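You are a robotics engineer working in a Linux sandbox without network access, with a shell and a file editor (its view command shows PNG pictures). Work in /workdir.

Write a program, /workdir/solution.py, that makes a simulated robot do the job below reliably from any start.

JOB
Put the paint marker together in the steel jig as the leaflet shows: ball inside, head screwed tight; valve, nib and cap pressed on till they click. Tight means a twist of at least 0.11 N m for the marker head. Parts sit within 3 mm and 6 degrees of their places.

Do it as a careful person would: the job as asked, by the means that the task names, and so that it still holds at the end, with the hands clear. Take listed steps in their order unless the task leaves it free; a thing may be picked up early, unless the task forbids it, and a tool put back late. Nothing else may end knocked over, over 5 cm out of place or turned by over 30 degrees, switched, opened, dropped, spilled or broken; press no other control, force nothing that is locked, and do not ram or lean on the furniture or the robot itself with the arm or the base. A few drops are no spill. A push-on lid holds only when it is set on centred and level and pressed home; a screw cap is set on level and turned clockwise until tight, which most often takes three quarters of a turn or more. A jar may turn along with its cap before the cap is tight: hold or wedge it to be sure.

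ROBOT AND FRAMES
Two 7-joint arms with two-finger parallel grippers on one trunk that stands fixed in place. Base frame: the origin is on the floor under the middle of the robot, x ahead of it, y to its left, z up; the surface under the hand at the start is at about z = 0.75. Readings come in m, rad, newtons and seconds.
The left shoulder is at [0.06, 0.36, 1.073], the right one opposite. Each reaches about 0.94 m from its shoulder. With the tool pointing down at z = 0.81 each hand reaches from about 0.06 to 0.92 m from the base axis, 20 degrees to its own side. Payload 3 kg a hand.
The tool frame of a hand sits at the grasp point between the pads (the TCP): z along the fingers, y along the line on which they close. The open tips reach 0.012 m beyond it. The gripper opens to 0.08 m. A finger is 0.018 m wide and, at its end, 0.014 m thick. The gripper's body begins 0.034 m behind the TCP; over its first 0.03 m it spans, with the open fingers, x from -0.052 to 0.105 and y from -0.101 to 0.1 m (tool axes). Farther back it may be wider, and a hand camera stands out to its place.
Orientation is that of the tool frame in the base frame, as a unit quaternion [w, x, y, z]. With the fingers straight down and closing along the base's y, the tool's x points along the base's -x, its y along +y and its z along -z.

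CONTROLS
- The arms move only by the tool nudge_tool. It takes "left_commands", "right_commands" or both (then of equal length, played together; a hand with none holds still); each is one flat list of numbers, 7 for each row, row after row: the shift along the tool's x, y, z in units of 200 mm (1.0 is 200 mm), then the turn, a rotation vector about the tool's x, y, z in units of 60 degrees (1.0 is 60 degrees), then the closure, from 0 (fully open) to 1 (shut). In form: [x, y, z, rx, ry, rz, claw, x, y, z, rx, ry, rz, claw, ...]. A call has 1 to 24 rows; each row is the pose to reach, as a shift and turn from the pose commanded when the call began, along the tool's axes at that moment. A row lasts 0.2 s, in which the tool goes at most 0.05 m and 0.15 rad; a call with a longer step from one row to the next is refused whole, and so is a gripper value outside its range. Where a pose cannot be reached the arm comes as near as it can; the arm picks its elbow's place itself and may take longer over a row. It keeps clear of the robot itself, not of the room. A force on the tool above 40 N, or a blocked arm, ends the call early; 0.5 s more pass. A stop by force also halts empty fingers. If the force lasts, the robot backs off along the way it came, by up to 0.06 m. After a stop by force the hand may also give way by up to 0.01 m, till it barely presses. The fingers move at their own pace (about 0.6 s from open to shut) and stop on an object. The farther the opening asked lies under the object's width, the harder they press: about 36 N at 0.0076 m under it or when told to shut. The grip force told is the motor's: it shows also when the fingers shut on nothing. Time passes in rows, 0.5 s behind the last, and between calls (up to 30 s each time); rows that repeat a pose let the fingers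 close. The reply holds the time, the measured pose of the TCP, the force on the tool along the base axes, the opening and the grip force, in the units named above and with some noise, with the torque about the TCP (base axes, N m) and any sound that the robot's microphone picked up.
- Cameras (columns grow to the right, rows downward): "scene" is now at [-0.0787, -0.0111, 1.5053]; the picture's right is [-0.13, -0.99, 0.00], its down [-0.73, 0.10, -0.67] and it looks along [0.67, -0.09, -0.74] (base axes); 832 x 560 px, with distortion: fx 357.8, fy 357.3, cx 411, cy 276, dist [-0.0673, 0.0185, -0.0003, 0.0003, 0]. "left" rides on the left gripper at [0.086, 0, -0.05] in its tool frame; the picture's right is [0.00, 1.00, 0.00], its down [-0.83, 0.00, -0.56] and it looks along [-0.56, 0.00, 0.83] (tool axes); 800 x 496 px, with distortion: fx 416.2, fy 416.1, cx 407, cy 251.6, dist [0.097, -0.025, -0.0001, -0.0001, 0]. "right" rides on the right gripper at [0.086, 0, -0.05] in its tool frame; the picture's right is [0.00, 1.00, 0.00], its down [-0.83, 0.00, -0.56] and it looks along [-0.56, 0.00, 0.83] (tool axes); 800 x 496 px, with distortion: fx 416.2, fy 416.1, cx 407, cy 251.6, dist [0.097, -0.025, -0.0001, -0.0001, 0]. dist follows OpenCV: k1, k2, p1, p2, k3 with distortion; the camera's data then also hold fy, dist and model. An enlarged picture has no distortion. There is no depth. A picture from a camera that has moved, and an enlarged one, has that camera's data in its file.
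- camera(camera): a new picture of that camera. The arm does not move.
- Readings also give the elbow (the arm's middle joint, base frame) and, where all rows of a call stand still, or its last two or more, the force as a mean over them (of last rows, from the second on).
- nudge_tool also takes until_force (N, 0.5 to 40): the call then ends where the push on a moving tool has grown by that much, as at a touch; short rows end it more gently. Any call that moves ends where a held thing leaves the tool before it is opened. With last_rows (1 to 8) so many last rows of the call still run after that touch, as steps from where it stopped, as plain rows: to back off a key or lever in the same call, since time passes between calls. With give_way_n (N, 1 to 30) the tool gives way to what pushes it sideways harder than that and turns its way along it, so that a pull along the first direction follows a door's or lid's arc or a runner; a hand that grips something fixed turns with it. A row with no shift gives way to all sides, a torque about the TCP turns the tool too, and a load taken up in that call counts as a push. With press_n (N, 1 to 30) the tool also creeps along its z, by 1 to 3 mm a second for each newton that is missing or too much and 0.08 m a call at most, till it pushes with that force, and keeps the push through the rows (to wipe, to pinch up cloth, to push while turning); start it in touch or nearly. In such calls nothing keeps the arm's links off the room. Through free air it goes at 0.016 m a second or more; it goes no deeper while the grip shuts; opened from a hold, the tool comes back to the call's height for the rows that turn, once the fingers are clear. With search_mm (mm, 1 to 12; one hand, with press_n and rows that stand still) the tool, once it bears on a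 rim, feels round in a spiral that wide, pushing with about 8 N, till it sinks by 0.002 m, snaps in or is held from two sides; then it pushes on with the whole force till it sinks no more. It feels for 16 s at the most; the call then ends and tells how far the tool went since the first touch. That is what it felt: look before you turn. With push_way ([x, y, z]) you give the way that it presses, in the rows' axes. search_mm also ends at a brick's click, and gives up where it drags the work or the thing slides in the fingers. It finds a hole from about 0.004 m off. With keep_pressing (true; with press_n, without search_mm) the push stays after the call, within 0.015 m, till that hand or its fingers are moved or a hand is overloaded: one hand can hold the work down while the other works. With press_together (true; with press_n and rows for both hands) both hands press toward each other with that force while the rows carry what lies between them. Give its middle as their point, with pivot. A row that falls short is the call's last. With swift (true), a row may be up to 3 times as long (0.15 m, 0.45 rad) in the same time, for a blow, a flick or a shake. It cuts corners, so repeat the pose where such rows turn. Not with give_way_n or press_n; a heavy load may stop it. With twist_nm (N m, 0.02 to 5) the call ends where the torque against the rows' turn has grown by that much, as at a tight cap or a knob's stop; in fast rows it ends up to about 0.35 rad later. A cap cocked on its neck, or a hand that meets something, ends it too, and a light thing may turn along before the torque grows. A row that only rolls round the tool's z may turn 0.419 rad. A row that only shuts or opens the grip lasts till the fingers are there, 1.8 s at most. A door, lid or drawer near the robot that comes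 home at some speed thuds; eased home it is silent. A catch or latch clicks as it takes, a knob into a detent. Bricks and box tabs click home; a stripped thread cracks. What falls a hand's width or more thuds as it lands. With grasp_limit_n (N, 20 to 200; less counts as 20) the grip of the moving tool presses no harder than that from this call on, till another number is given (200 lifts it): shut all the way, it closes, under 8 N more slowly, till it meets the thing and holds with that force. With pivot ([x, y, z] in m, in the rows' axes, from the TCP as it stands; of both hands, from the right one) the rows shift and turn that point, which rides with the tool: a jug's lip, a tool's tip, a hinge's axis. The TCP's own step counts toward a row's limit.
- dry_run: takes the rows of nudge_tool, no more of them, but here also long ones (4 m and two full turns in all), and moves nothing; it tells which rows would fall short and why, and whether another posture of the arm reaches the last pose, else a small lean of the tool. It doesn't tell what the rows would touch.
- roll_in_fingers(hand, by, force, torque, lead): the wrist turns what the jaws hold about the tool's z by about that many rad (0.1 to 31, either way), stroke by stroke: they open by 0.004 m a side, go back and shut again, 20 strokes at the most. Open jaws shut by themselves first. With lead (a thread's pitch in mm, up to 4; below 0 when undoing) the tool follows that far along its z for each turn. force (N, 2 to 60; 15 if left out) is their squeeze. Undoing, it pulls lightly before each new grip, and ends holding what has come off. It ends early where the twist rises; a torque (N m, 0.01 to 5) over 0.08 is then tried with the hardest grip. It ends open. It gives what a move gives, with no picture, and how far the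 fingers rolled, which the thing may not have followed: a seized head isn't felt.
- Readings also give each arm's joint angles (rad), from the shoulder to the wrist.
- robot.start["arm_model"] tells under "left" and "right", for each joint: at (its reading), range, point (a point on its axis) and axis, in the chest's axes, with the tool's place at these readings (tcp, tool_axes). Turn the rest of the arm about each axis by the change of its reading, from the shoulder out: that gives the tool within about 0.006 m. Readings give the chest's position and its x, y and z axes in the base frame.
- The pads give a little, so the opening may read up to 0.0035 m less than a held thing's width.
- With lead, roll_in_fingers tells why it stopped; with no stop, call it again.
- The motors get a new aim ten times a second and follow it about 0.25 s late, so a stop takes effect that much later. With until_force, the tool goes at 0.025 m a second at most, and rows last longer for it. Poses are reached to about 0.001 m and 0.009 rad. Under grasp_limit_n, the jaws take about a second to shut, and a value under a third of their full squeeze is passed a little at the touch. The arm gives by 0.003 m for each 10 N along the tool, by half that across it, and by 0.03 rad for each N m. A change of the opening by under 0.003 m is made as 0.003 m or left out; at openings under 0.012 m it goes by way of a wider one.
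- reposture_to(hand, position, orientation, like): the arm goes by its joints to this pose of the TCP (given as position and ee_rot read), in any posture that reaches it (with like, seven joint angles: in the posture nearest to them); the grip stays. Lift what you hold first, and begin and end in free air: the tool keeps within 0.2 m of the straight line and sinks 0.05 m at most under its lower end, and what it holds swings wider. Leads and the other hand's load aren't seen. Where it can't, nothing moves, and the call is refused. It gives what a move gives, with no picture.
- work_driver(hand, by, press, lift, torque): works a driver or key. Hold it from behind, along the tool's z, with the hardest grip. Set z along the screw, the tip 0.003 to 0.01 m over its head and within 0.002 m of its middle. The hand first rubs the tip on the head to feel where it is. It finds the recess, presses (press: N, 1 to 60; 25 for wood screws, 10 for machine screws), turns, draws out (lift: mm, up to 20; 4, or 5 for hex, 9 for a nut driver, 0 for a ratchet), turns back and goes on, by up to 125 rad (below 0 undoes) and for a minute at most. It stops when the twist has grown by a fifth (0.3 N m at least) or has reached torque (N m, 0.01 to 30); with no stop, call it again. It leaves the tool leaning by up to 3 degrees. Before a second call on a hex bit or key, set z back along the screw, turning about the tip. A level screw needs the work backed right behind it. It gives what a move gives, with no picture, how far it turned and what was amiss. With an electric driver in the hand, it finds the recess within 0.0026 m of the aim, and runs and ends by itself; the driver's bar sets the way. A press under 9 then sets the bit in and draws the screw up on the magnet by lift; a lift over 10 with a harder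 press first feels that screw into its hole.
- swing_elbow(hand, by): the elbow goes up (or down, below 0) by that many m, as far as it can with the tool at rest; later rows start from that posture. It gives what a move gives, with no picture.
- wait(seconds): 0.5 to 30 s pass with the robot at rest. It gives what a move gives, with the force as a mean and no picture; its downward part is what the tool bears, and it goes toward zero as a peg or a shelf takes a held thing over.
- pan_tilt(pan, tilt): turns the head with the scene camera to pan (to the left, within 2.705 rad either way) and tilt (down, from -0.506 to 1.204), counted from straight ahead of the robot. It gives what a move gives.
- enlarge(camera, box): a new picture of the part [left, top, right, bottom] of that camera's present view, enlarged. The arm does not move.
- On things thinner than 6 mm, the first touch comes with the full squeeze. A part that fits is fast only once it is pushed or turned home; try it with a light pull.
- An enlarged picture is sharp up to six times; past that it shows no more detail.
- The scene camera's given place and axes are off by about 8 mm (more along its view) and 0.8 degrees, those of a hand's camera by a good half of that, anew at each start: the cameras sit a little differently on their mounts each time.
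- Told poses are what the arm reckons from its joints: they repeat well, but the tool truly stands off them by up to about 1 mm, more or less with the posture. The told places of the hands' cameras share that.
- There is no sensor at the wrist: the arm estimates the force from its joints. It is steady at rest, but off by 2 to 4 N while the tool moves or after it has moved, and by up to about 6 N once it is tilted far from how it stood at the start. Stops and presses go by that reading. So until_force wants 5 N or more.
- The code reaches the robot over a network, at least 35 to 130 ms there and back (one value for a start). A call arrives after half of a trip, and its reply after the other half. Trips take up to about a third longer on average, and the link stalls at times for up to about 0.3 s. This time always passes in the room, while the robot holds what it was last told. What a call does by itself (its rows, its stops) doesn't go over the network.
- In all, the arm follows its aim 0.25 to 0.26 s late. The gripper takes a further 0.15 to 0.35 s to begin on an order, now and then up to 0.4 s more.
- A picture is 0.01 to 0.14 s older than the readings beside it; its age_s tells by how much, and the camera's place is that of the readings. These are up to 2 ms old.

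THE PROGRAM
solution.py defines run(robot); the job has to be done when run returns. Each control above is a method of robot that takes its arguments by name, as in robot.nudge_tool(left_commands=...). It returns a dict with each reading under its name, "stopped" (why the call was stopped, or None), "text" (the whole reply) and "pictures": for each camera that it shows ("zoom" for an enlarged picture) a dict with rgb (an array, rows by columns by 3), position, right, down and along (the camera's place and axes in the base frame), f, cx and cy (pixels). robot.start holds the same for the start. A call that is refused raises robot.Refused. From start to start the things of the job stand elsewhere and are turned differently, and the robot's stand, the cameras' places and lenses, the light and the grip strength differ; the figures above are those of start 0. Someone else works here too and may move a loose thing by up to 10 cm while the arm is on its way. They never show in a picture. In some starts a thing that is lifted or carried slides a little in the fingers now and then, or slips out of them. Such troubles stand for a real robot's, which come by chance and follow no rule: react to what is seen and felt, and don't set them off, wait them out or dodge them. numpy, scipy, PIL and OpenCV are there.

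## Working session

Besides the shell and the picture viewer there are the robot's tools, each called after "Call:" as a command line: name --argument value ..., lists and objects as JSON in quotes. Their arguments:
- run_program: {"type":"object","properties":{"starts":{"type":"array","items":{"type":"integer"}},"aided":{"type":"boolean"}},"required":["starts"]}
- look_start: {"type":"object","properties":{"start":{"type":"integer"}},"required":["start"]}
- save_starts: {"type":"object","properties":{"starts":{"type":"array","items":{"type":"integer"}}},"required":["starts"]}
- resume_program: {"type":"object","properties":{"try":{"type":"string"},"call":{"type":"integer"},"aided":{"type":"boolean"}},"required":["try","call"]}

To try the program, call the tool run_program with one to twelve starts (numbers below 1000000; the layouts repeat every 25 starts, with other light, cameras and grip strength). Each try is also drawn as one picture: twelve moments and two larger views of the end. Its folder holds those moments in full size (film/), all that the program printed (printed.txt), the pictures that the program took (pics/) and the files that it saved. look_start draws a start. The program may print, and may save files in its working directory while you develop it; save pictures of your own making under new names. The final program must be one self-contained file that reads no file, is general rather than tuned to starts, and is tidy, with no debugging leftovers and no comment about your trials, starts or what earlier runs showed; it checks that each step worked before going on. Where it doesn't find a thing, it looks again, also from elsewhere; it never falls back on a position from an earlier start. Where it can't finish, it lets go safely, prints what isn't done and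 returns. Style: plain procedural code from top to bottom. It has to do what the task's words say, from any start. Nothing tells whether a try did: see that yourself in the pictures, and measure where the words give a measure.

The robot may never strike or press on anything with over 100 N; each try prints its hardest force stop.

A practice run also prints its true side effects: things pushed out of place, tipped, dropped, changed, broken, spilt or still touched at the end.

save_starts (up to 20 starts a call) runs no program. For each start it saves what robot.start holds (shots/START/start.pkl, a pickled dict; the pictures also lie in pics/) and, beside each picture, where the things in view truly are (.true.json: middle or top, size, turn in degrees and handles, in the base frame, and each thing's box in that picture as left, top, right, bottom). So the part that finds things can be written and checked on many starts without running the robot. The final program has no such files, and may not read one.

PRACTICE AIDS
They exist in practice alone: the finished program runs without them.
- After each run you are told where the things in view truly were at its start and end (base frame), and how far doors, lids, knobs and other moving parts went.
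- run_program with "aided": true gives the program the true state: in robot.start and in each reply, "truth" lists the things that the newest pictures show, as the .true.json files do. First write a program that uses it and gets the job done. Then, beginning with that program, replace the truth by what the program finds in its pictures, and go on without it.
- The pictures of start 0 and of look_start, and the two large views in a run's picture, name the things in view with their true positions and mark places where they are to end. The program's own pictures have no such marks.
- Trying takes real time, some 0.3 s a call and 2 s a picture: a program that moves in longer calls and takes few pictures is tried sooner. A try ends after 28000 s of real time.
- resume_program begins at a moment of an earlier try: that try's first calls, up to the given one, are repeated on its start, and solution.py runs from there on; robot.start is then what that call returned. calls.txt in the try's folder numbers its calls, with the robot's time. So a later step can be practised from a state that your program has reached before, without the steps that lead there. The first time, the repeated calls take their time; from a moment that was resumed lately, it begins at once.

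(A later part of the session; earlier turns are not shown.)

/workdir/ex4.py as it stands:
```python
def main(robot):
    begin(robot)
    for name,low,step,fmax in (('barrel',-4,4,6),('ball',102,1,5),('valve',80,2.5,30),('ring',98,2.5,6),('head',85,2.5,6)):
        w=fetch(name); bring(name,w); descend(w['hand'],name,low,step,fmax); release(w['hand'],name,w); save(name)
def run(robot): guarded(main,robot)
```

Call:
run_program --starts '[10,22]' --aided true

```text
start 10: the program ran to its end; ended at 319 s after 258 calls; force stops 0; side effects: none; picture: runs/016_start10/film.png
truly, at the start (base frame, m): steel jig middle [0.63, -0.09, 0.776], turned -180.0 degrees; marker barrel middle [0.742, -0.103, 0.807], turned 104.0 degrees; mixing ball middle [0.522, 0.005, 0.764], turned 179.0 degrees; yellow flow ring middle [0.763, 0.012, 0.762], turned -72.0 degrees; marker valve middle [0.653, -0.019, 0.771], turned -160.0 degrees; marker head middle [0.546, 0.149, 0.766], turned -83.0 degrees; marker nib middle [0.465, 0.048, 0.757], turned 128.0 degrees; marker cap middle [0.502, -0.125, 0.772], turned 31.0 degrees; paint marker leaflet middle [0.65, -0.448, 0.883], turned -180.0 degrees; purple tape roll middle [0.468, -0.311, 0.772], turned 0.0 degrees; paint marker board middle [0.63, -0.05, 0.761], turned -180.0 degrees
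truly, at the end (base frame, m): steel jig middle [0.63, -0.09, 0.776], turned 180.0 degrees; marker barrel middle [0.631, -0.091, 0.819], turned 0.0 degrees; yellow flow ring middle [0.632, -0.09, 0.876], turned -72.0 degrees; marker valve middle [0.631, -0.091, 0.87], turned -41.0 degrees; marker head middle [0.631, -0.091, 0.885], turned -47.0 degrees; marker nib middle [0.465, 0.048, 0.757], turned 128.0 degrees; marker cap middle [0.503, -0.123, 0.773], turned 60.0 degrees; paint marker board middle [0.63, -0.05, 0.761], turned -180.0 degrees; purple tape roll middle [0.468, -0.311, 0.772], turned 0.0 degrees; paint marker leaflet middle [0.65, -0.448, 0.883], turned -180.0 degrees; webcam middle [1.008, -0.151, 0.794], turned 0.0 degrees; desk calendar middle [0.995, -0.365, 0.814], turned 4.0 degrees

start 22: the program ran to its end; ended at 311 s after 258 calls; force stops 0; side effects: none; picture: runs/016_start22/film.png
truly, at the start (base frame, m): steel jig middle [0.603, -0.002, 0.776], turned 179.0 degrees; marker barrel middle [0.734, 0.006, 0.807], turned -32.0 degrees; mixing ball middle [0.479, 0.131, 0.764], turned -133.0 degrees; yellow flow ring middle [0.748, 0.114, 0.762], turned -96.0 degrees; marker valve middle [0.664, 0.096, 0.771], turned 1.0 degrees; marker head middle [0.425, 0.021, 0.766], turned -178.0 degrees; marker nib middle [0.715, 0.06, 0.765], turned -21.0 degrees; marker cap middle [0.524, 0.123, 0.772], turned 146.0 degrees; purple tape roll middle [0.468, -0.211, 0.772], turned 0.0 degrees; paint marker leaflet middle [0.65, -0.348, 0.883], turned -180.0 degrees; paint marker board middle [0.63, 0.05, 0.761], turned -180.0 degrees
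truly, at the end (base frame, m): steel jig middle [0.603, -0.002, 0.776], turned 179.0 degrees; marker barrel middle [0.604, -0.001, 0.819], turned -1.0 degrees; mixing ball middle [0.602, -0.002, 0.78], turned 6.0 degrees; yellow flow ring middle [0.604, -0.001, 0.876], turned 64.0 degrees; marker valve middle [0.604, -0.001, 0.87], turned 120.0 degrees; marker head middle [0.604, -0.001, 0.885], turned 158.0 degrees; marker nib middle [0.717, 0.06, 0.765], turned -13.0 degrees; marker cap middle [0.523, 0.124, 0.773], turned 132.0 degrees; paint marker board middle [0.63, 0.05, 0.761], turned -180.0 degrees; purple tape roll middle [0.468, -0.211, 0.772], turned 0.0 degrees; paint marker leaflet middle [0.65, -0.348, 0.883], turned -180.0 degrees; desk calendar middle [0.995, -0.265, 0.814], turned 4.0 degrees
```

```bash
cd /workdir; for s in 10; do echo == $s; sed -n '/SAVED s0/,$p' runs/016_start$s/printed.txt | grep -v '^$' | grep -v 'grip\|lifted\|goal\| at ' | cut -c1-200; done;  grep -a 'fused\|watch\|heard\|SAVED\|Error' runs/016_start22/printed.txt
```

```text
== 10
SAVED s0 27
barrel right (0, 0) 0 0.91
   travel True
   relook barrel [0.51 0.5  0.32]
   floor gap -2.8
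   travel 0.16400017505837078 True
      sight right 0.58 0.49 [ 1.83 -1.11 -1.94] [-2.5   1.11 37.79] [ 0.89 -0.4  -0.01]
   watch True
      sight right 0.57 0.55 [0.13 0.26 0.31] [ 0.59 -0.6  17.45] [-0.03  0.14 -0.  ]
      sight left 0.76 0.57 [-1.44  0.77 -0.13] [ 0.56  0.21 18.1 ] [-0.94  0.18 -0.01]
      fused [-0.39  0.08  0.31] [-0.91 -0.03 -0.  ]
      sight right 0.55 0.56 [-0.12  0.21 -0.25] [ 0.82 -0.3  15.78] [ 1.22  0.35 -0.01]
      sight left 0.76 0.48 [-0.48 -0.19  0.62] [ 0.98 -0.14 16.3 ] [ 0.11  0.48 -0.  ]
      fused [-0.11 -0.07  0.28] [-1.15 -0.03  0.  ]
      0.4 0.5 22.6  F 1 -1 0.5
      -0.4 0.8 18.4  F -1 -1 0.6
      -0.3 -0.4 14.4  F 1 -2 -0.5
      -0.5 -0.2 10.1  F 2 -1 0.4
      0.1 -0.2 6.3  F 1 -1 -0.6
      0.3 -0.2 2.1  F 0 -1 2.0
      -0.1 -0.2 -0.2  F -1 -0 4.5
      -0.4 -0.4 -0.3  F -3 -2 11.4
   done left 0.5079122759086722
SAVED barrel 72
ball right (0, 0) 0 1.06
   travel True
   relook ball [0.58 0.55]
   floor gap 2.0
   travel 0.46370032388719495 True
      -0.7 -0.2 102.5  F 0 -0 -0.9
      0.1 -0.2 101.1  F 0 -0 0.1
      #102 nudge_tool ['heard: thud']
   done right 0.2707764168212687
SAVED ball 105
valve left (0, 0) 270 1.41
   travel True
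   relook valve [0.76 0.77 0.29]
   floor gap -0.7
   travel 0.3925006486722514 True
      sight left 0.39 0.73 [-0.47  0.35  0.17] [ 0.59  0.2  24.32] [ 1.46  0.18 -0.02]
   watch True
      sight left 0.42 0.72 [-0.18  0.05  0.2 ] [0.35 0.2  7.32] [ 0.26  0.21 -0.  ]
      sight right 0.42 0.75 [-1.72  0.87  0.19] [ 0.18 -0.    6.71] [-0.11 -0.12 -0.  ]
      fused [-0.05 -0.1  -0.33] [-0.35 -0.21  0.  ]
      sight left 0.44 0.70 [0.29 0.15 0.14] [-0.14 -0.39  4.12] [ 0.33  0.08 -0.  ]
      sight right 0.45 0.76 [-1.23  1.04  0.02] [-0.04 -0.53  3.85] [ 0.07  0.05 -0.  ]
      fused [ 0.15  0.06 -0.28] [-0.26 -0.15  0.  ]
      -0.4 -0.0 98.6  F -1 0 -0.7
      -0.1 0.1 96.6  F -0 -0 0.4
      -0.2 0.1 94.4  F 0 -0 0.5
      -0.3 0.1 91.2  F 1 0 1.3
      0.0 -0.0 89.0  F 0 0 -0.3
      0.3 -0.1 88.4  F 0 0 2.4
      0.8 -0.6 88.3  F -0 0 6.2
      1.2 -0.9 88.0  F -2 0 10.9
      1.3 -1.1 87.9  F -1 0 13.6
      1.4 -1.6 87.7  F -2 1 16.9
      #149 nudge_tool ['heard: snap']
      1.2 -1.2 86.8  F -3 2 20.1
   done left 0.5674178892619689
   done right 0.6119983581369791
SAVED valve 154
ring left (-15, 0) 315 1.46
   travel True
   relook ring [0.95 0.96 0.26]
   floor gap -1.0
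   travel 0.26323021324541124 True
      sight left 0.63 0.59 [ 0.66 -2.15  0.45] [-1.58  2.57 24.68] [ 1.17  0.84 -0.02]
   watch True
      sight left 0.61 0.67 [ 0.43 -0.1   0.26] [-1.12  0.37  6.63] [ 0.72  0.66 -0.01]
      sight right 0.61 0.71 [ 0.37 -0.3   0.72] [ 0.17 -0.32  5.47] [ 1.29  2.48 -0.07]
      fused [ 1.25 -1.22 -0.74] [ 0.29 -0.16 -0.03]
      sight left 0.61 0.62 [-0.27  0.12  0.22] [0.06 0.1  4.39] [ 0.15  0.79 -0.  ]
      sight right 0.61 0.72 [-0.76 -0.33  0.63] [0.33 0.08 4.08] [ 0.59  2.29 -0.05]
      fused [ 0.26 -0.25 -0.15] [ 0.21 -0.11 -0.02]
      -0.2 0.5 112.4  F -1 -1 -0.8
      0.1 -0.0 110.0  F 0 -1 0.3
      -0.0 -0.0 107.5  F -1 -0 0.4
      0.1 0.1 105.0  F 0 -2 0.5
      -0.1 0.2 102.1  F 0 -0 -0.7
      0.1 -0.1 101.3  F -1 -0 1.8
      0.4 -0.4 101.1  F -2 1 6.0
      0.3 -0.5 101.1  F -1 1 9.0
   done left 0.5180621582807284
   done right 0.5742987165954915
SAVED ring 202
head right (-50, 0) 180 1.81
   travel True
   relook head [0.61 0.61 0.61]
   floor gap -1.1
   travel 0.3168107066864868 True
      sight right 0.41 0.69 [-1.25  0.63  0.32] [ 1.74 -0.86 24.45] [ 1.99 -1.03 -0.05]
   watch True
      sight right 0.52 0.71 [ 0.4  -0.01  0.32] [-0.12 -0.47  6.03] [-0.06  0.07  0.  ]
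      sight left 0.46 0.59 [-0.62 -0.16 -1.62] [-1.7  -0.14  6.47] [0.27 0.18 0.  ]
      fused [-1.54  0.74  0.37] [ 0.34 -0.16 -0.  ]
      sight right 0.53 0.61 [-0.35 -0.01 -0.28] [ 1.6  -0.98  3.27] [-0.35  0.4  -0.  ]
      sight left 0.48 0.57 [ 0.25  1.03 -0.25] [ 0.22 -1.78  3.04] [-0.39  0.78 -0.01]
      fused [-1.52  0.78  0.18] [-0.01  0.02 -0.  ]
      -0.2 -0.2 109.6  F -0 -1 0.9
      0.1 -0.3 107.9  F 0 -1 1.3
      -0.4 1.0 104.4  F 0 -0 1.3
      -0.1 -0.2 102.3  F 1 1 2.4
      -0.2 -0.2 100.0  F 1 1 1.9
      -0.0 -0.3 96.9  F 0 1 2.2
      -0.0 0.7 95.2  F 1 1 1.9
      -0.5 -0.1 93.0  F -1 2 3.1
      -0.3 -0.1 92.8  F -1 2 8.6
   done left 0.5131797134605218
   done right 0.5137434353411586
SAVED head 258
SAVED s0 28
   watch True
      fused [-0.34 -0.01  0.42] [-1.39  0.04 -0.  ]
      fused [-0.23 -0.08  0.17] [-1.16  0.03  0.01]
SAVED barrel 73
      #102 nudge_tool ['heard: thud']
SAVED ball 106
   watch True
      fused [-0.43 -0.39  0.54] [-2.09 -1.85 -0.01]
      fused [-0.22 -0.2   0.24] [-1.58 -1.4   0.02]
      #150 nudge_tool ['heard: snap']
SAVED valve 155
   watch True
      fused [ 1.43 -0.67  0.99] [-0.19  0.1  -0.  ]
      fused [ 1.12 -0.39  0.88] [-0.21  0.08 -0.  ]
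SAVED ring 206
   watch True
      fused [-0.89  0.63  0.21] [-0.47  0.32 -0.  ]
      fused [-0.58  0.39  0.23] [-0.2   0.15  0.  ]
SAVED head 258
```

```bash
cd /workdir && ls && wc -l p*.py exlib.py ex4.py dev_common.py && cat mk.sh && cat p1_core.py p2a_shapes.py p2b_models.py
```

```text
__pycache__
base.py
data.py
dev_common.py
dev_motion.py
devlib.py
ex1.py
ex2.py
ex3.py
ex4.py
exlib.py
mk.sh
mont.py
offl.py
p1_core.py
p2_edges.py
p2a_shapes.py
p2b_models.py
p2c_tones.py
p2d_find.py
p3_robot.py
p4_plan.py
p5_fit.py
pics
runs
shots
solution.py
start0
t1.py
t10.py
t11.py
t2.py
t2b.py
t3.py
t4.py
t5.py
t6.py
t7.py
t8.py
t9.py
tab.py
tmp
  123 p1_core.py
   98 p2_edges.py
   92 p2a_shapes.py
   15 p2b_models.py
   33 p2c_tones.py
  114 p2d_find.py
  163 p3_robot.py
  263 p4_plan.py
  121 p5_fit.py
   77 exlib.py
    5 ex4.py
   43 dev_common.py
 1147 total
#!/bin/bash
cd /workdir
cat p1_core.py p2a_shapes.py p2b_models.py p2c_tones.py p2_edges.py p2d_find.py p3_robot.py $(ls p4*.py p5*.py 2>/dev/null) "$@" > solution.py
python3 -m py_compile solution.py
import re

import cv2
import numpy as np
from scipy.spatial.transform import Rotation

MM = 0.001
UP = np.array([0.0, 0.0, 1.0])
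DOWN = np.diag([-1.0, 1.0, -1.0])
HANDS = ("left", "right")
SIDE = {"left": 1.0, "right": -1.0}

state = {}


# ---------------------------------------------------------------- geometry

def unit(v):
    v = np.asarray(v, float)
    return v / np.maximum(np.linalg.norm(v, axis=-1, keepdims=True), 1e-12)


def turn(vector):
    return Rotation.from_rotvec(vector).as_matrix()


def about(axis, degrees):
    return turn(np.multiply.outer(np.radians(degrees), np.eye(3)["xyz".index(axis)]))


def turn_vector(R):
    return Rotation.from_matrix(R).as_rotvec()


def pose(R, p):
    R, p = np.asarray(R, float), np.asarray(p, float)
    T = np.zeros(np.broadcast_shapes(R.shape[:-2], p.shape[:-1]) + (4, 4))
    T[..., :3, :3], T[..., :3, 3], T[..., 3, 3] = R, p, 1.0
    return T


def shift(v):
    return pose(np.eye(3), v)


def inverse(T):
    return np.linalg.inv(T)


def apply(T, points):
    return np.asarray(points, float) @ T[:3, :3].T + T[:3, 3]


def swing(a, b):
    """The shortest turn that takes direction a to direction b."""
    axis = np.cross(a, b)
    if np.linalg.norm(axis) < 1e-9:
        axis = np.cross(a, [0.6, 0.8, 0.1])
    return turn(unit(axis) * np.arccos(np.clip(unit(a) @ unit(b), -1, 1)))


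def angle(a, b):
    return np.degrees(np.arccos(np.clip(np.sum(unit(a) * unit(b), axis=-1), -1, 1)))


# -------------------------------------------------------------- kinematics

def load_arms(start):
    chest = pose(np.array(start["chest axes"]).T, start["chest position"])
    state["arm"] = {}
    for hand in HANDS:
        m = start["arm_model"][hand]
        state["arm"][hand] = {
            "at": np.array(m["at"]), "range": np.array(m["range"]),
            "point": apply(chest, m["point"]), "axis": unit(np.array(m["axis"]) @ chest[:3, :3].T),
            "tool": chest @ pose(turn(turn_vector(np.array(m["tool_axes"]).T)), m["tcp"])}


def forward(hand, q):
    """Tool poses, joint points and joint axes for rows of joint angles."""
    arm = state["arm"][hand]
    R, t = np.tile(np.eye(3), (len(q), 1, 1)), np.zeros((len(q), 3))
    points, axes = np.zeros((2, len(q), 7, 3))
    for j in range(7):
        points[:, j], axes[:, j] = R @ arm["point"][j] + t, R @ arm["axis"][j]
        R = R @ turn(np.outer(q[:, j] - arm["at"][j], arm["axis"][j]))
        t = points[:, j] - R @ arm["point"][j]
    return pose(R, t) @ arm["tool"], points, axes


def solve(hand, goals, seed=None, steps=40):
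    """Joint angles for tool poses, elbow up; with the strain of each posture (inf: out of reach)."""
    arm = state["arm"][hand]
    low, high = arm["range"][:, 0] + 0.12, arm["range"][:, 1] - 0.12
    low[3] = 0.62
    if seed is None:
        out = goals[:, :3, 3] - 0.15 * goals[:, :3, 2] - arm["point"][0]
        q = np.tile([0.0, 0.3, 0.0, 1.9, 0.0, 0.9, 0.0], (len(goals), 1))
        q[:, 0] = np.arctan2(out[:, 1], out[:, 0]) * np.sign(arm["axis"][0, 2])
        T, _, axes = forward(hand, q)
        x = np.array([swing(g[:3, 2], t[:3, 2]) @ g[:3, 0] for g, t in zip(goals, T)])
        roll = np.arctan2(np.sum(np.cross(T[:, :3, 0], x) * axes[:, 6], 1), np.sum(T[:, :3, 0] * x, 1))
        middle = arm["range"][6].mean()
        q[:, 6] = (roll - middle + np.pi) % (2 * np.pi) - np.pi + middle
    else:
        q = np.array(np.broadcast_to(seed, (len(goals), 7)))
    for step in range(steps + 1):
        T, points, axes = forward(hand, q)
        miss = np.hstack([goals[:, :3, 3] - T[:, :3, 3],
                          0.3 * turn_vector(goals[:, :3, :3] @ T[:, :3, :3].transpose(0, 2, 1))])
        J = np.concatenate([np.cross(axes, T[:, None, :3, 3] - points), 0.3 * axes], 2).transpose(0, 2, 1)
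        JJ = J @ J.transpose(0, 2, 1)
        if step == steps:
            break
        rest = -0.15 * q * [0, 0, 1, 0, 0.3, 0, 0] * (seed is None and step < steps - 10)
        push = np.linalg.solve(JJ + 3e-4 * np.eye(6), miss[..., None] - J @ rest[..., None])
        dq = (J.transpose(0, 2, 1) @ push)[..., 0] + rest
        q = np.clip(q + dq / np.maximum(1, np.abs(dq).max(1, keepdims=True) / 0.4), low, high)
    room = np.minimum(q - low, high - q)
    agility = np.sqrt(np.maximum(np.linalg.eigvalsh(JJ)[:, 0], 0))
    strain = (np.maximum(0, 1 - room / 0.45) ** 2).sum(1) + 2 * np.maximum(0, 1 - agility / 0.08) ** 2
    strain += 0.15 * (q[:, 2] ** 2 + q[:, 4] ** 2)
    return q, np.where(np.linalg.norm(miss, axis=1) < 1.0 * MM, strain, np.inf)


# ------------------------------------------------------------------ shapes

def solid(profile, tone, half=(0, 0), creased=True, lift=0.0):
    """A body swept from a profile of (radius, height) in mm, from the bottom round the outside to the top.

    With half, the sweep goes round a rectangle of those half sides, which gives a box with chamfered corners.
    """
    half = np.array(half) * MM
    if half.any():
        base, push, normal = [], [], []
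        corners = half * np.array([[1, 1], [-1, 1], [-1, -1], [1, -1], [1, 1]])
        for k in range(4):
            run = np.linspace(corners[k], corners[k + 1], 14)[1:-1]
            base += [corners[k]] * 4 + list(run)
            push += [90 * k] * 2 + [90 * k + 90] * (2 + len(run))
            normal += [90 * k, 90 * k + 45, 90 * k + 45] + [90 * k + 90] * (1 + len(run))
    else:
        base, push, normal = np.zeros((60, 2)), np.arange(60) * 6, np.arange(60) * 6
    push, normal = (about("z", np.array(degrees, float))[:, :, 0] for degrees in (push, normal))
    profile = (np.array(profile, float) + [0, lift]) * MM
    rings = np.pad(base, ((0, 0), (0, 1))) + profile[:, :1, None] * push + profile[:, 1:, None] * UP
    slope = unit(np.diff(profile, axis=0))
    tall = np.flatnonzero(np.diff(profile[:, 1]) > 1.6 * MM)
    slabs = [(profile[k:k + 2, 0].max(), max(profile[k, 1] - 1.6 * MM, profile[0, 1]),
              min(profile[k + 1, 1] + 1.6 * MM, profile[-1, 1])) for k in tall]
    return {"profile": profile, "tone": tone, "half": half, "creased": creased, "rings": rings, "normal": normal,
            "faces": slope[:, 1:, None] * normal - slope[:, :1, None] * UP, "slabs": slabs}


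def sphere(radius, tone, lift=0.0):
    a = np.radians(np.linspace(-90, 90, 11))
    return solid(radius * np.c_[np.cos(a), np.sin(a)], tone, creased=False, lift=lift)


def off_axis(body, points):
    d = np.abs(points[..., :2]) - body["half"]
    return np.linalg.norm(np.maximum(d, 0), axis=-1) + np.minimum(d.max(-1), 0)


def distance(shape, points):
    """How far points lie outside a shape (below 0: inside)."""
    least = np.full(points.shape[:-1], np.inf)
    for body in shape:
        out = off_axis(body, points)
        for radius, low, high in body["slabs"]:
            a, b = out - radius, np.maximum(low - points[..., 2], points[..., 2] - high)
            least = np.minimum(least, np.hypot(np.maximum(a, 0), np.maximum(b, 0)) + np.minimum(np.maximum(a, b), 0))
    return least


def hidden(shape, points, eye):
    """Which points the shape covers, seen from the eye."""
    way = points[:, None] + np.geomspace(0.7 * MM, 0.08, 26)[:, None] * unit(eye - points)[:, None]
    covered = np.zeros(len(points), bool)
    for body in shape:
        r, z = body["profile"].T
        within = (way[..., 2] > z[0] + 0.1 * MM) & (way[..., 2] < z[-1] - 0.1 * MM)
        out = np.maximum(np.abs(way[..., :2]) - body["half"], 0).sum(-1) if body["half"].any() else off_axis(body, way)
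        covered |= (within & (out < np.interp(way[..., 2], z, r) - 0.15 * MM)).any(1)
    return covered


def outline(shape, eye, with_creases):
    """The shape's edges as seen from the eye: points, directions, outward normals and the tone inside."""
    columns = []
    for body in shape:
        rings, faces, normal = body["rings"], body["faces"], body["normal"]
        facing = np.sum(faces * (eye - rings[:-1]), 2)
        front = facing > 0
        around = np.cross(UP, normal)
        for k in range(len(rings)):
            below, above = max(k - 1, 0), min(k, len(faces) - 1)
            rim = front[below] != front[above]
            crease = front[below] & front[above] & body["creased"] & (with_creases or below == above)
            keep = (rim | crease) & (body["profile"][k, 0] > 0.1 * MM)
            columns.append((rings[k, keep], around[keep], (faces[below] + faces[above])[keep],
                            np.where(rim[keep], body["tone"], "")))
        for k, j in zip(*np.nonzero(front != np.roll(front, -1, 1))):
            i = (j + 1) % len(normal)
            share = facing[k, j] / (facing[k, j] - facing[k, i])
            points, along = segments([rings[k:k + 2, j] * (1 - share) + rings[k:k + 2, i] * share], 1.0 * MM)[:2]
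            columns.append((points, along, np.tile(faces[k, j], (len(points), 1)), np.full(len(points), body["tone"])))
    points, along, outward, tones = (np.concatenate(column) for column in zip(*columns))
    keep = ~hidden(shape, points, eye) & (np.linalg.norm(np.cross(along, unit(eye - points)), axis=1) > 0.2)
    return points[keep], along[keep], outward[keep], tones[keep]


def rectangle(x, y, z):
    corners = np.array([[x, y, z], [-x, y, z], [-x, -y, z], [x, -y, z]])
    return [[corners[k - 1], corners[k]] for k in range(4)]


# Each part has its origin in the middle of its underside and z up, as it stands in the finished marker.
SHAPES = {
    "jig": [solid([(0, 0), (0.01, 0), (0.01, 36), (0, 36)], "pale", half=(50, 40))],
    "barrel": [solid([(0, 0), (0.01, 0), (3, 3), (3, 82), (0.01, 85), (0, 85)], "print", half=(20, 11), creased=False),
               solid([(11, 85), (11, 98.4), (10.4, 99), (9.2, 99)], "pale")],
    "ball": [sphere(6.35, "", lift=6.35)],
    "valve": [solid([(0, 0), (7, 0), (8.5, 1.5), (8.5, 12), (11.25, 12), (11.25, 14), (6, 14)], "blue"),
              solid([(6, 14), (6, 25), (5, 26), (0, 26)], "pale")],
    "ring": [solid([(6.5, 0), (10.5, 0), (10.5, 8.5), (6.5, 8.1)], "yellow")],
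    "head": [solid([(13.3, 0), (15.7, 0), (15.7, 30), (11.4, 30), (11.4, 44.9), (7.8, 45)], "dark")],
    "nib": [solid([(0, 0), (6.4, 0), (7.5, 1), (7.5, 32), (4.5, 35), (0, 35)], "pale")],
    "cap": [solid([(11.8, 0), (14.35, 0), (14.35, 39.2), (14.35, 41.4), (12.9, 42.9), (0, 42.9)], "pink")],
}
```

```bash
cd /workdir && cat p2c_tones.py p2_edges.py p2d_find.py
```

```text
# ----------------------------------------------------------------- colours

def soft(value, width):
    return np.clip(0.5 + value / (2 * width), 0, 1).astype(np.float32)


def tone(view, name):
    """For each pixel, how much it looks like that material, from 0 to 1."""
    tones = view["tones"]
    if not tones:
        red, green, blue = cv2.split(np.log(cv2.GaussianBlur(view["rgb"], (0, 0), 1.0) + 0.016))
        a, b = red - green, green - blue
        light = (red + green + blue) / 3 - np.log(0.45)
        tint = np.abs(a) + np.abs(b)
        tones["pink"] = soft(a - b - 0.9, 0.3)
        tones["blue"] = soft(-a - b - 0.35, 0.15)
        tones["yellow"] = soft(b - 0.5 * a - 0.5, 0.12)
        tones["pale"] = soft(0.24 - tint, 0.1) * soft(light + 0.35, 0.15)
        tones["dark"] = soft(0.3 - tint, 0.12) * soft(-0.25 - light, 0.15)
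        tones["print"] = np.minimum(tones["pale"] + soft(a - b - 0.3, 0.2) * soft(0.05 - b, 0.05), 1)
        tones["board"] = soft(b - a - 0.05, 0.04) * soft(a + b - 0.3, 0.08)
    return tones[name]


def make_view(rgb, eye, f, centre, free):
    """A picture made ready for measuring, with the wood brought to a set brightness."""
    logs = np.log(rgb[::4, ::4][free[::4, ::4] > 0.5] + 0.016)
    wood = (logs[:, 0] - logs[:, 2] > 0.35) & (logs[:, 1] - logs[:, 2] > 0.12) & (logs[:, 1] - logs[:, 2] < 0.5)
    level = np.exp(np.median(logs[wood].mean(1))) if wood.sum() > 0.05 * len(wood) else 0.45
    return {"rgb": (rgb * np.clip(0.45 / level, 0.5, 2.0)).astype(np.float32), "eye": eye, "f": f,
            "centre": np.array(centre, float), "free": free, "tones": {}, "smooth": {}}


# ------------------------------------------------------------ edge fitting

def project(view, points):
    c = (np.asarray(points) - view["eye"][:3, 3]) @ view["eye"][:3, :3]
    return view["centre"] + view["f"] * c[..., :2] / np.maximum(c[..., 2:], 0.01)


def ray(view, pixel):
    xy = (np.asarray(pixel, float) - view["centre"]) / view["f"]
    return unit(np.concatenate([xy, np.ones(xy.shape[:-1] + (1,))], -1) @ view["eye"][:3, :3].T)


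def sample(image, pixels):
    flat = pixels.reshape(len(pixels), -1, 2).astype(np.float32)
    values = cv2.remap(image, flat, None, cv2.INTER_LINEAR, borderMode=cv2.BORDER_REPLICATE)
    return values.reshape(pixels.shape[:-1] + image.shape[2:])


def in_sight(view, pixels):
    height, width = view["rgb"].shape[:2]
    inside = np.all((pixels > 3) & (pixels < [width - 4, height - 4]), -1)
    return inside & (sample(view["free"], pixels) > 0.9)


def contrast(view, blur):
    """The picture as brightness and two colour differences, smoothed by about that many pixels."""
    blur = round(1.5 ** round(np.log(max(blur, 0.7)) / np.log(1.5)), 1)
    if blur not in view["smooth"]:
        mix = np.array([[0.3, 0.5, 0.2], [1.2, -1.2, 0.0], [0.6, 0.6, -1.2]], np.float32)
        view["smooth"][blur] = cv2.GaussianBlur(cv2.transform(view["rgb"] ** 0.6, mix), (0, 0), blur)
    return view["smooth"][blur]


def segments(lines, spacing):
    """Points and directions along straight edges."""
    points, along = [], []
    for a, b in np.asarray(lines, float):
        n = max(2, int(np.linalg.norm(b - a) / spacing))
        points.append(a + np.outer((np.arange(n) + 0.5) / n, b - a))
        along.append(np.tile(unit(b - a), (n, 1)))
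    points = np.vstack(points)
    return points, np.vstack(along), np.zeros_like(points), np.full(len(points), "", "U8")


def find_edges(view, T, edges, reach):
    """For each edge point in sight: where it is, which way is across, how far off the picture's edge lies."""
    points, along, outward, tones = edges
    points = apply(T, points)
    along = along @ T[:3, :3].T
    sight = points - view["eye"][:3, 3]
    across = unit(np.cross(along, sight))
    across *= np.where(np.sum(across * (outward @ T[:3, :3].T), 1) < 0, -1, 1)[:, None]
    pixel = np.linalg.norm(sight, axis=1).mean() / view["f"]
    step = max(reach / 10, 0.7 * pixel)
    offsets = step * np.arange(-14, 15)
    lines = points[:, None] + offsets[:, None] * across[:, None]
    pixels = project(view, lines[:, :, None] + 2 * step * np.arange(-1, 2)[:, None] * along[:, None, None])
    colours = sample(contrast(view, 0.6 * step / pixel), pixels).mean(2)
    strength = np.linalg.norm(colours[:, 4:-2] - colours[:, 2:-4], axis=2)
    for name in set(tones) - {""}:
        own = tones == name
        total = np.cumsum(sample(tone(view, name), pixels[own]).mean(2), 1)
        fall = (total[:, 2:-4] - np.pad(total, ((0, 0), (1, 0)))[:, :-7] - total[:, 6:] + total[:, 3:-3]) / 3
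        strength[own] *= 0.35 + np.clip(fall, -0.25, 1)
    offsets = offsets[3:-3]
    peak = (strength[:, 1:-1] >= strength[:, :-2]) & (strength[:, 1:-1] > strength[:, 2:])
    liking = peak * np.sqrt(strength[:, 1:-1]) * np.exp(-0.5 * (offsets[1:-1] / max(reach, 4 * step)) ** 2)
    best, rows = 1 + liking.argmax(1), np.arange(len(points))
    a, b, c = strength[rows, best - 1], strength[rows, best], strength[rows, best + 1]
    off = offsets[best] + step * np.clip(0.5 * (a - c) / np.minimum(a - 2 * b + c, -1e-9), -0.5, 0.5)
    weight = np.clip((b - 0.012) / 0.04, 0, 1) * (liking.max(1) > 0)
    seen = in_sight(view, pixels[:, [11, 14, 17], 1]).all(1)
    return points[seen], across[seen], off[seen], weight[seen], seen


def fit_edges(edges_of, T, views, reaches, slack=(0.02, 0.02, 0.02, 0.5, 0.5, 0.5)):
    """Moves a pose till its edges lie on the pictures'; slack says how far it may stray (m, rad).

    Returns the pose and the share of the edges in sight that the pictures bear out.
    """
    first, T, support = T, T.copy(), 0.0
    hold = np.diag(1 / np.square(slack))
    for reach in reaches:
        found = [find_edges(view, T, edges_of(T, view, reach), reach)[:4] for view in views]
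        points, across, off, weight = (np.concatenate(column) for column in zip(*found))
        if len(off) < 12:
            return T, 0.0
        J = np.hstack([across, np.cross(points - T[:3, 3], across)])
        strayed = np.r_[T[:3, 3] - first[:3, 3], turn_vector(T[:3, :3] @ first[:3, :3].T)]
        move = np.zeros(6)
        for scale in reach * np.array([1.0, 0.6, 0.35, 0.25, 0.2, 0.2]):
            w = weight / (1 + ((off - J @ move) / scale) ** 2) ** 2 / (4 * scale) ** 2
            move = np.linalg.solve(J.T @ (w[:, None] * J) + hold, J.T @ (w * off) - hold @ strayed)
        T = pose(turn(move[3:]) @ T[:3, :3], T[:3, 3] + move[:3])
        support = np.mean(weight * np.exp(-0.5 * ((off - J @ move) / (0.35 * reach)) ** 2))
    return T, support


# ----------------------------------------------------------- finding parts

TABLE_Z = 0.75
BOARD_Z = 0.758
BALL_GLINT = [sphere(4.5, "pale", lift=8.6)]
JIG_TOP = [solid([(0, 35.9), (0.01, 35.9), (0.01, 36), (0, 36)], "pale", half=(49.5, 39.5))]
LOOKS = dict(SHAPES, ball=BALL_GLINT, jig=JIG_TOP)
HEIGHT = {name: max(body["profile"][-1, 1] for body in shape) for name, shape in SHAPES.items()}
RESTS = {
    "jig": [(0, 0)], "barrel": [(0, 0), (90, 0), (90, 90)], "ball": [(0, 0)],
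    "valve": [(0, 0), (76, 0), (115, 0)], "ring": [(0, 0), (32, 0), (90, 0)],
    "head": [(90, 0), (0, 0), (180, 0)], "nib": [(90, 0), (0, 0), (180, 0)], "cap": [(90, 0), (0, 0), (180, 0)],
}


def surface(shape):
    return np.vstack([body["rings"].reshape(-1, 3) for body in shape])


def middle(name, T):
    return apply(T, HEIGHT[name] / 2 * UP)


def jig_edges(T, view, reach):
    """The jig's top has 2 mm chamfers: two lines each in a close fit, their middle in a rough one."""
    lines = []
    for inset in (0, 2) if reach < 1.2 * MM else (1,):
        x, y, z = 23.5 + inset, 14.5 + inset, 34 + inset
        lines += rectangle(50 - inset, 40 - inset, z) + rectangle(x, y, z)
        lines += [[[a * x, b * 17, z], [a * x, b * 37, z]] for a in (-1, 1) for b in (-1, 1) if inset]
    points, along, outward, tones = segments(np.array(lines) * MM, 2 * MM)
    rim = (np.abs(points[:, :2]) > [48.9 * MM, 38.9 * MM]) & (np.abs(along[:, :2]) < 0.5)
    outward[:, :2] = rim * np.sign(points[:, :2])
    return points, along, outward, np.where(rim.any(1), "pale", "")


def label_edges(eye):
    """The border of the pink label on the side of the barrel that faces the eye."""
    side = np.sign(eye[1])
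    lines = np.array(rectangle(20.7, 11, 14))[:, :, [0, 2, 1]] * [1, side, 1] + [0, 0, 65.35]
    points, along, outward, tones = segments(lines * MM, 1.5 * MM)
    seen = unit(eye - points)[:, 1] * side > 0.2
    return points[seen], along[seen], (points - points.mean(0))[seen], np.full(seen.sum(), "pink")


def edges_of(name):
    def edges(T, view, reach):
        eye = apply(inverse(T), view["eye"][:3, 3])
        found = outline(LOOKS[name], eye, reach < 0.65 * MM)
        if name in ("barrel", "marker"):
            found = [np.concatenate(pair) for pair in zip(found, label_edges(eye))]
        return [column[found[0][:, 2] > 0.04] for column in found] if name == "marker" else found
    return jig_edges if name == "jig" else edges


def on_level(view, pixel, z):
    way = ray(view, pixel)
    return view["eye"][:3, 3] + way * ((z - view["eye"][2, 3]) / np.minimum(way[..., 2], -0.05))[..., None]


def paint(shape, T, view, size):
    """Draws which of the shape's bodies each pixel shows (0: none)."""
    canvas = np.zeros(size, np.uint8)
    pieces = [(number, apply(T, body["rings"][k:k + 2].reshape(-1, 3))) for number, body in enumerate(shape, 1)
              for k in range(len(body["rings"]) - 1) if body["profile"][k + 1, 1] > body["profile"][k, 1]]
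    for number, points in sorted(pieces, key=lambda piece: -np.linalg.norm(piece[1].mean(0) - view["eye"][:3, 3])):
        hull = cv2.convexHull(np.round(16 * project(view, points)).astype(np.int32))
        cv2.fillConvexPoly(canvas, hull, number, cv2.LINE_8, 4)
    return canvas


def guesses(name, view, pixel, play):
    """Resting poses of a part within play (m) of a pixel, best match of its colours first."""
    shape, grain = LOOKS[name], (1.6 if name in ("jig", "barrel") else 0.55) * MM
    span = np.linalg.norm(surface(SHAPES[name]) - HEIGHT[name] / 2 * UP, axis=1).max() + 8 * grain
    far = np.linalg.norm(on_level(view, pixel, BOARD_Z + 0.015) - view["eye"][:3, 3])
    small = {"eye": pose(swing(view["eye"][:3, 2], ray(view, pixel)) @ view["eye"][:3, :3], view["eye"][:3, 3]),
             "f": far / grain}
    inner, outer = int(1.15 * span / grain), int((1.15 * span + play) / grain) + 1
    window = dict(small, centre=np.array([outer, outer], float))
    grid = np.stack(np.meshgrid(*[np.arange(2 * outer + 1)] * 2), -1)
    source = project(view, small["eye"][:3, 3] + ray(window, grid))
    known = in_sight(view, source)
    maps = [np.where(known, sample(cv2.GaussianBlur(tone(view, body["tone"]), (0, 0), 0.4 * view["f"] / small["f"]),
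                                   source), np.float32(0.2)) for body in shape]
    results = []
    for tilt, roll in RESTS[name]:
        round_about = tilt % 180 == 0 and name not in ("jig", "barrel")
        for yaw in [0] if round_about else range(0, 180 if tilt == 0 else 360, 10 if name == "jig" else 15):
            R = about("z", yaw) @ about("y", tilt) @ about("z", roll)
            centre = R @ (HEIGHT[name] / 2 * UP)
            level = BOARD_Z - 3 * MM + centre[2] - (surface(SHAPES[name]) @ R[2]).min()
            T = pose(R, on_level(view, pixel, level) - centre)
            canvas = paint(shape, T, dict(small, centre=np.array([inner, inner], float)), (2 * inner + 1,) * 2)
            band = (cv2.dilate(canvas, cv2.getStructuringElement(cv2.MORPH_ELLIPSE, (11, 11))) > 0) & (canvas == 0)
            score = sum(cv2.matchTemplate(seen, ((canvas == number) / np.sum(canvas > 0)).astype(np.float32),
                                          cv2.TM_CCORR) for number, seen in enumerate(maps, 1))
            score -= cv2.matchTemplate(np.maximum.reduce(maps), (band / band.sum()).astype(np.float32), cv2.TM_CCORR)
            _, best, _, place = cv2.minMaxLoc(score)
            results.append((best, pose(R, on_level(window, np.add(place, inner), level) - centre)))
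    return sorted(results, key=lambda result: -result[0])


def flipped(name, T):
    return T @ pose(about("x", 180.0), HEIGHT[name] * UP)


def refine(name, T, views, first=3 * MM, stray=0.01, turning=0.25):
    """Fits a part's pose to the pictures, from a guess that is good to about first."""
    last = {"ball": 1.0, "jig": 0.7}.get(name, 0.5) * MM
    reaches = list(np.geomspace(max(first, last), last, 5)) + [last]
    return fit_edges(edges_of(name), T, views, reaches, (stray,) * 3 + (1e-4 if name == "ball" else turning,) * 3)
```

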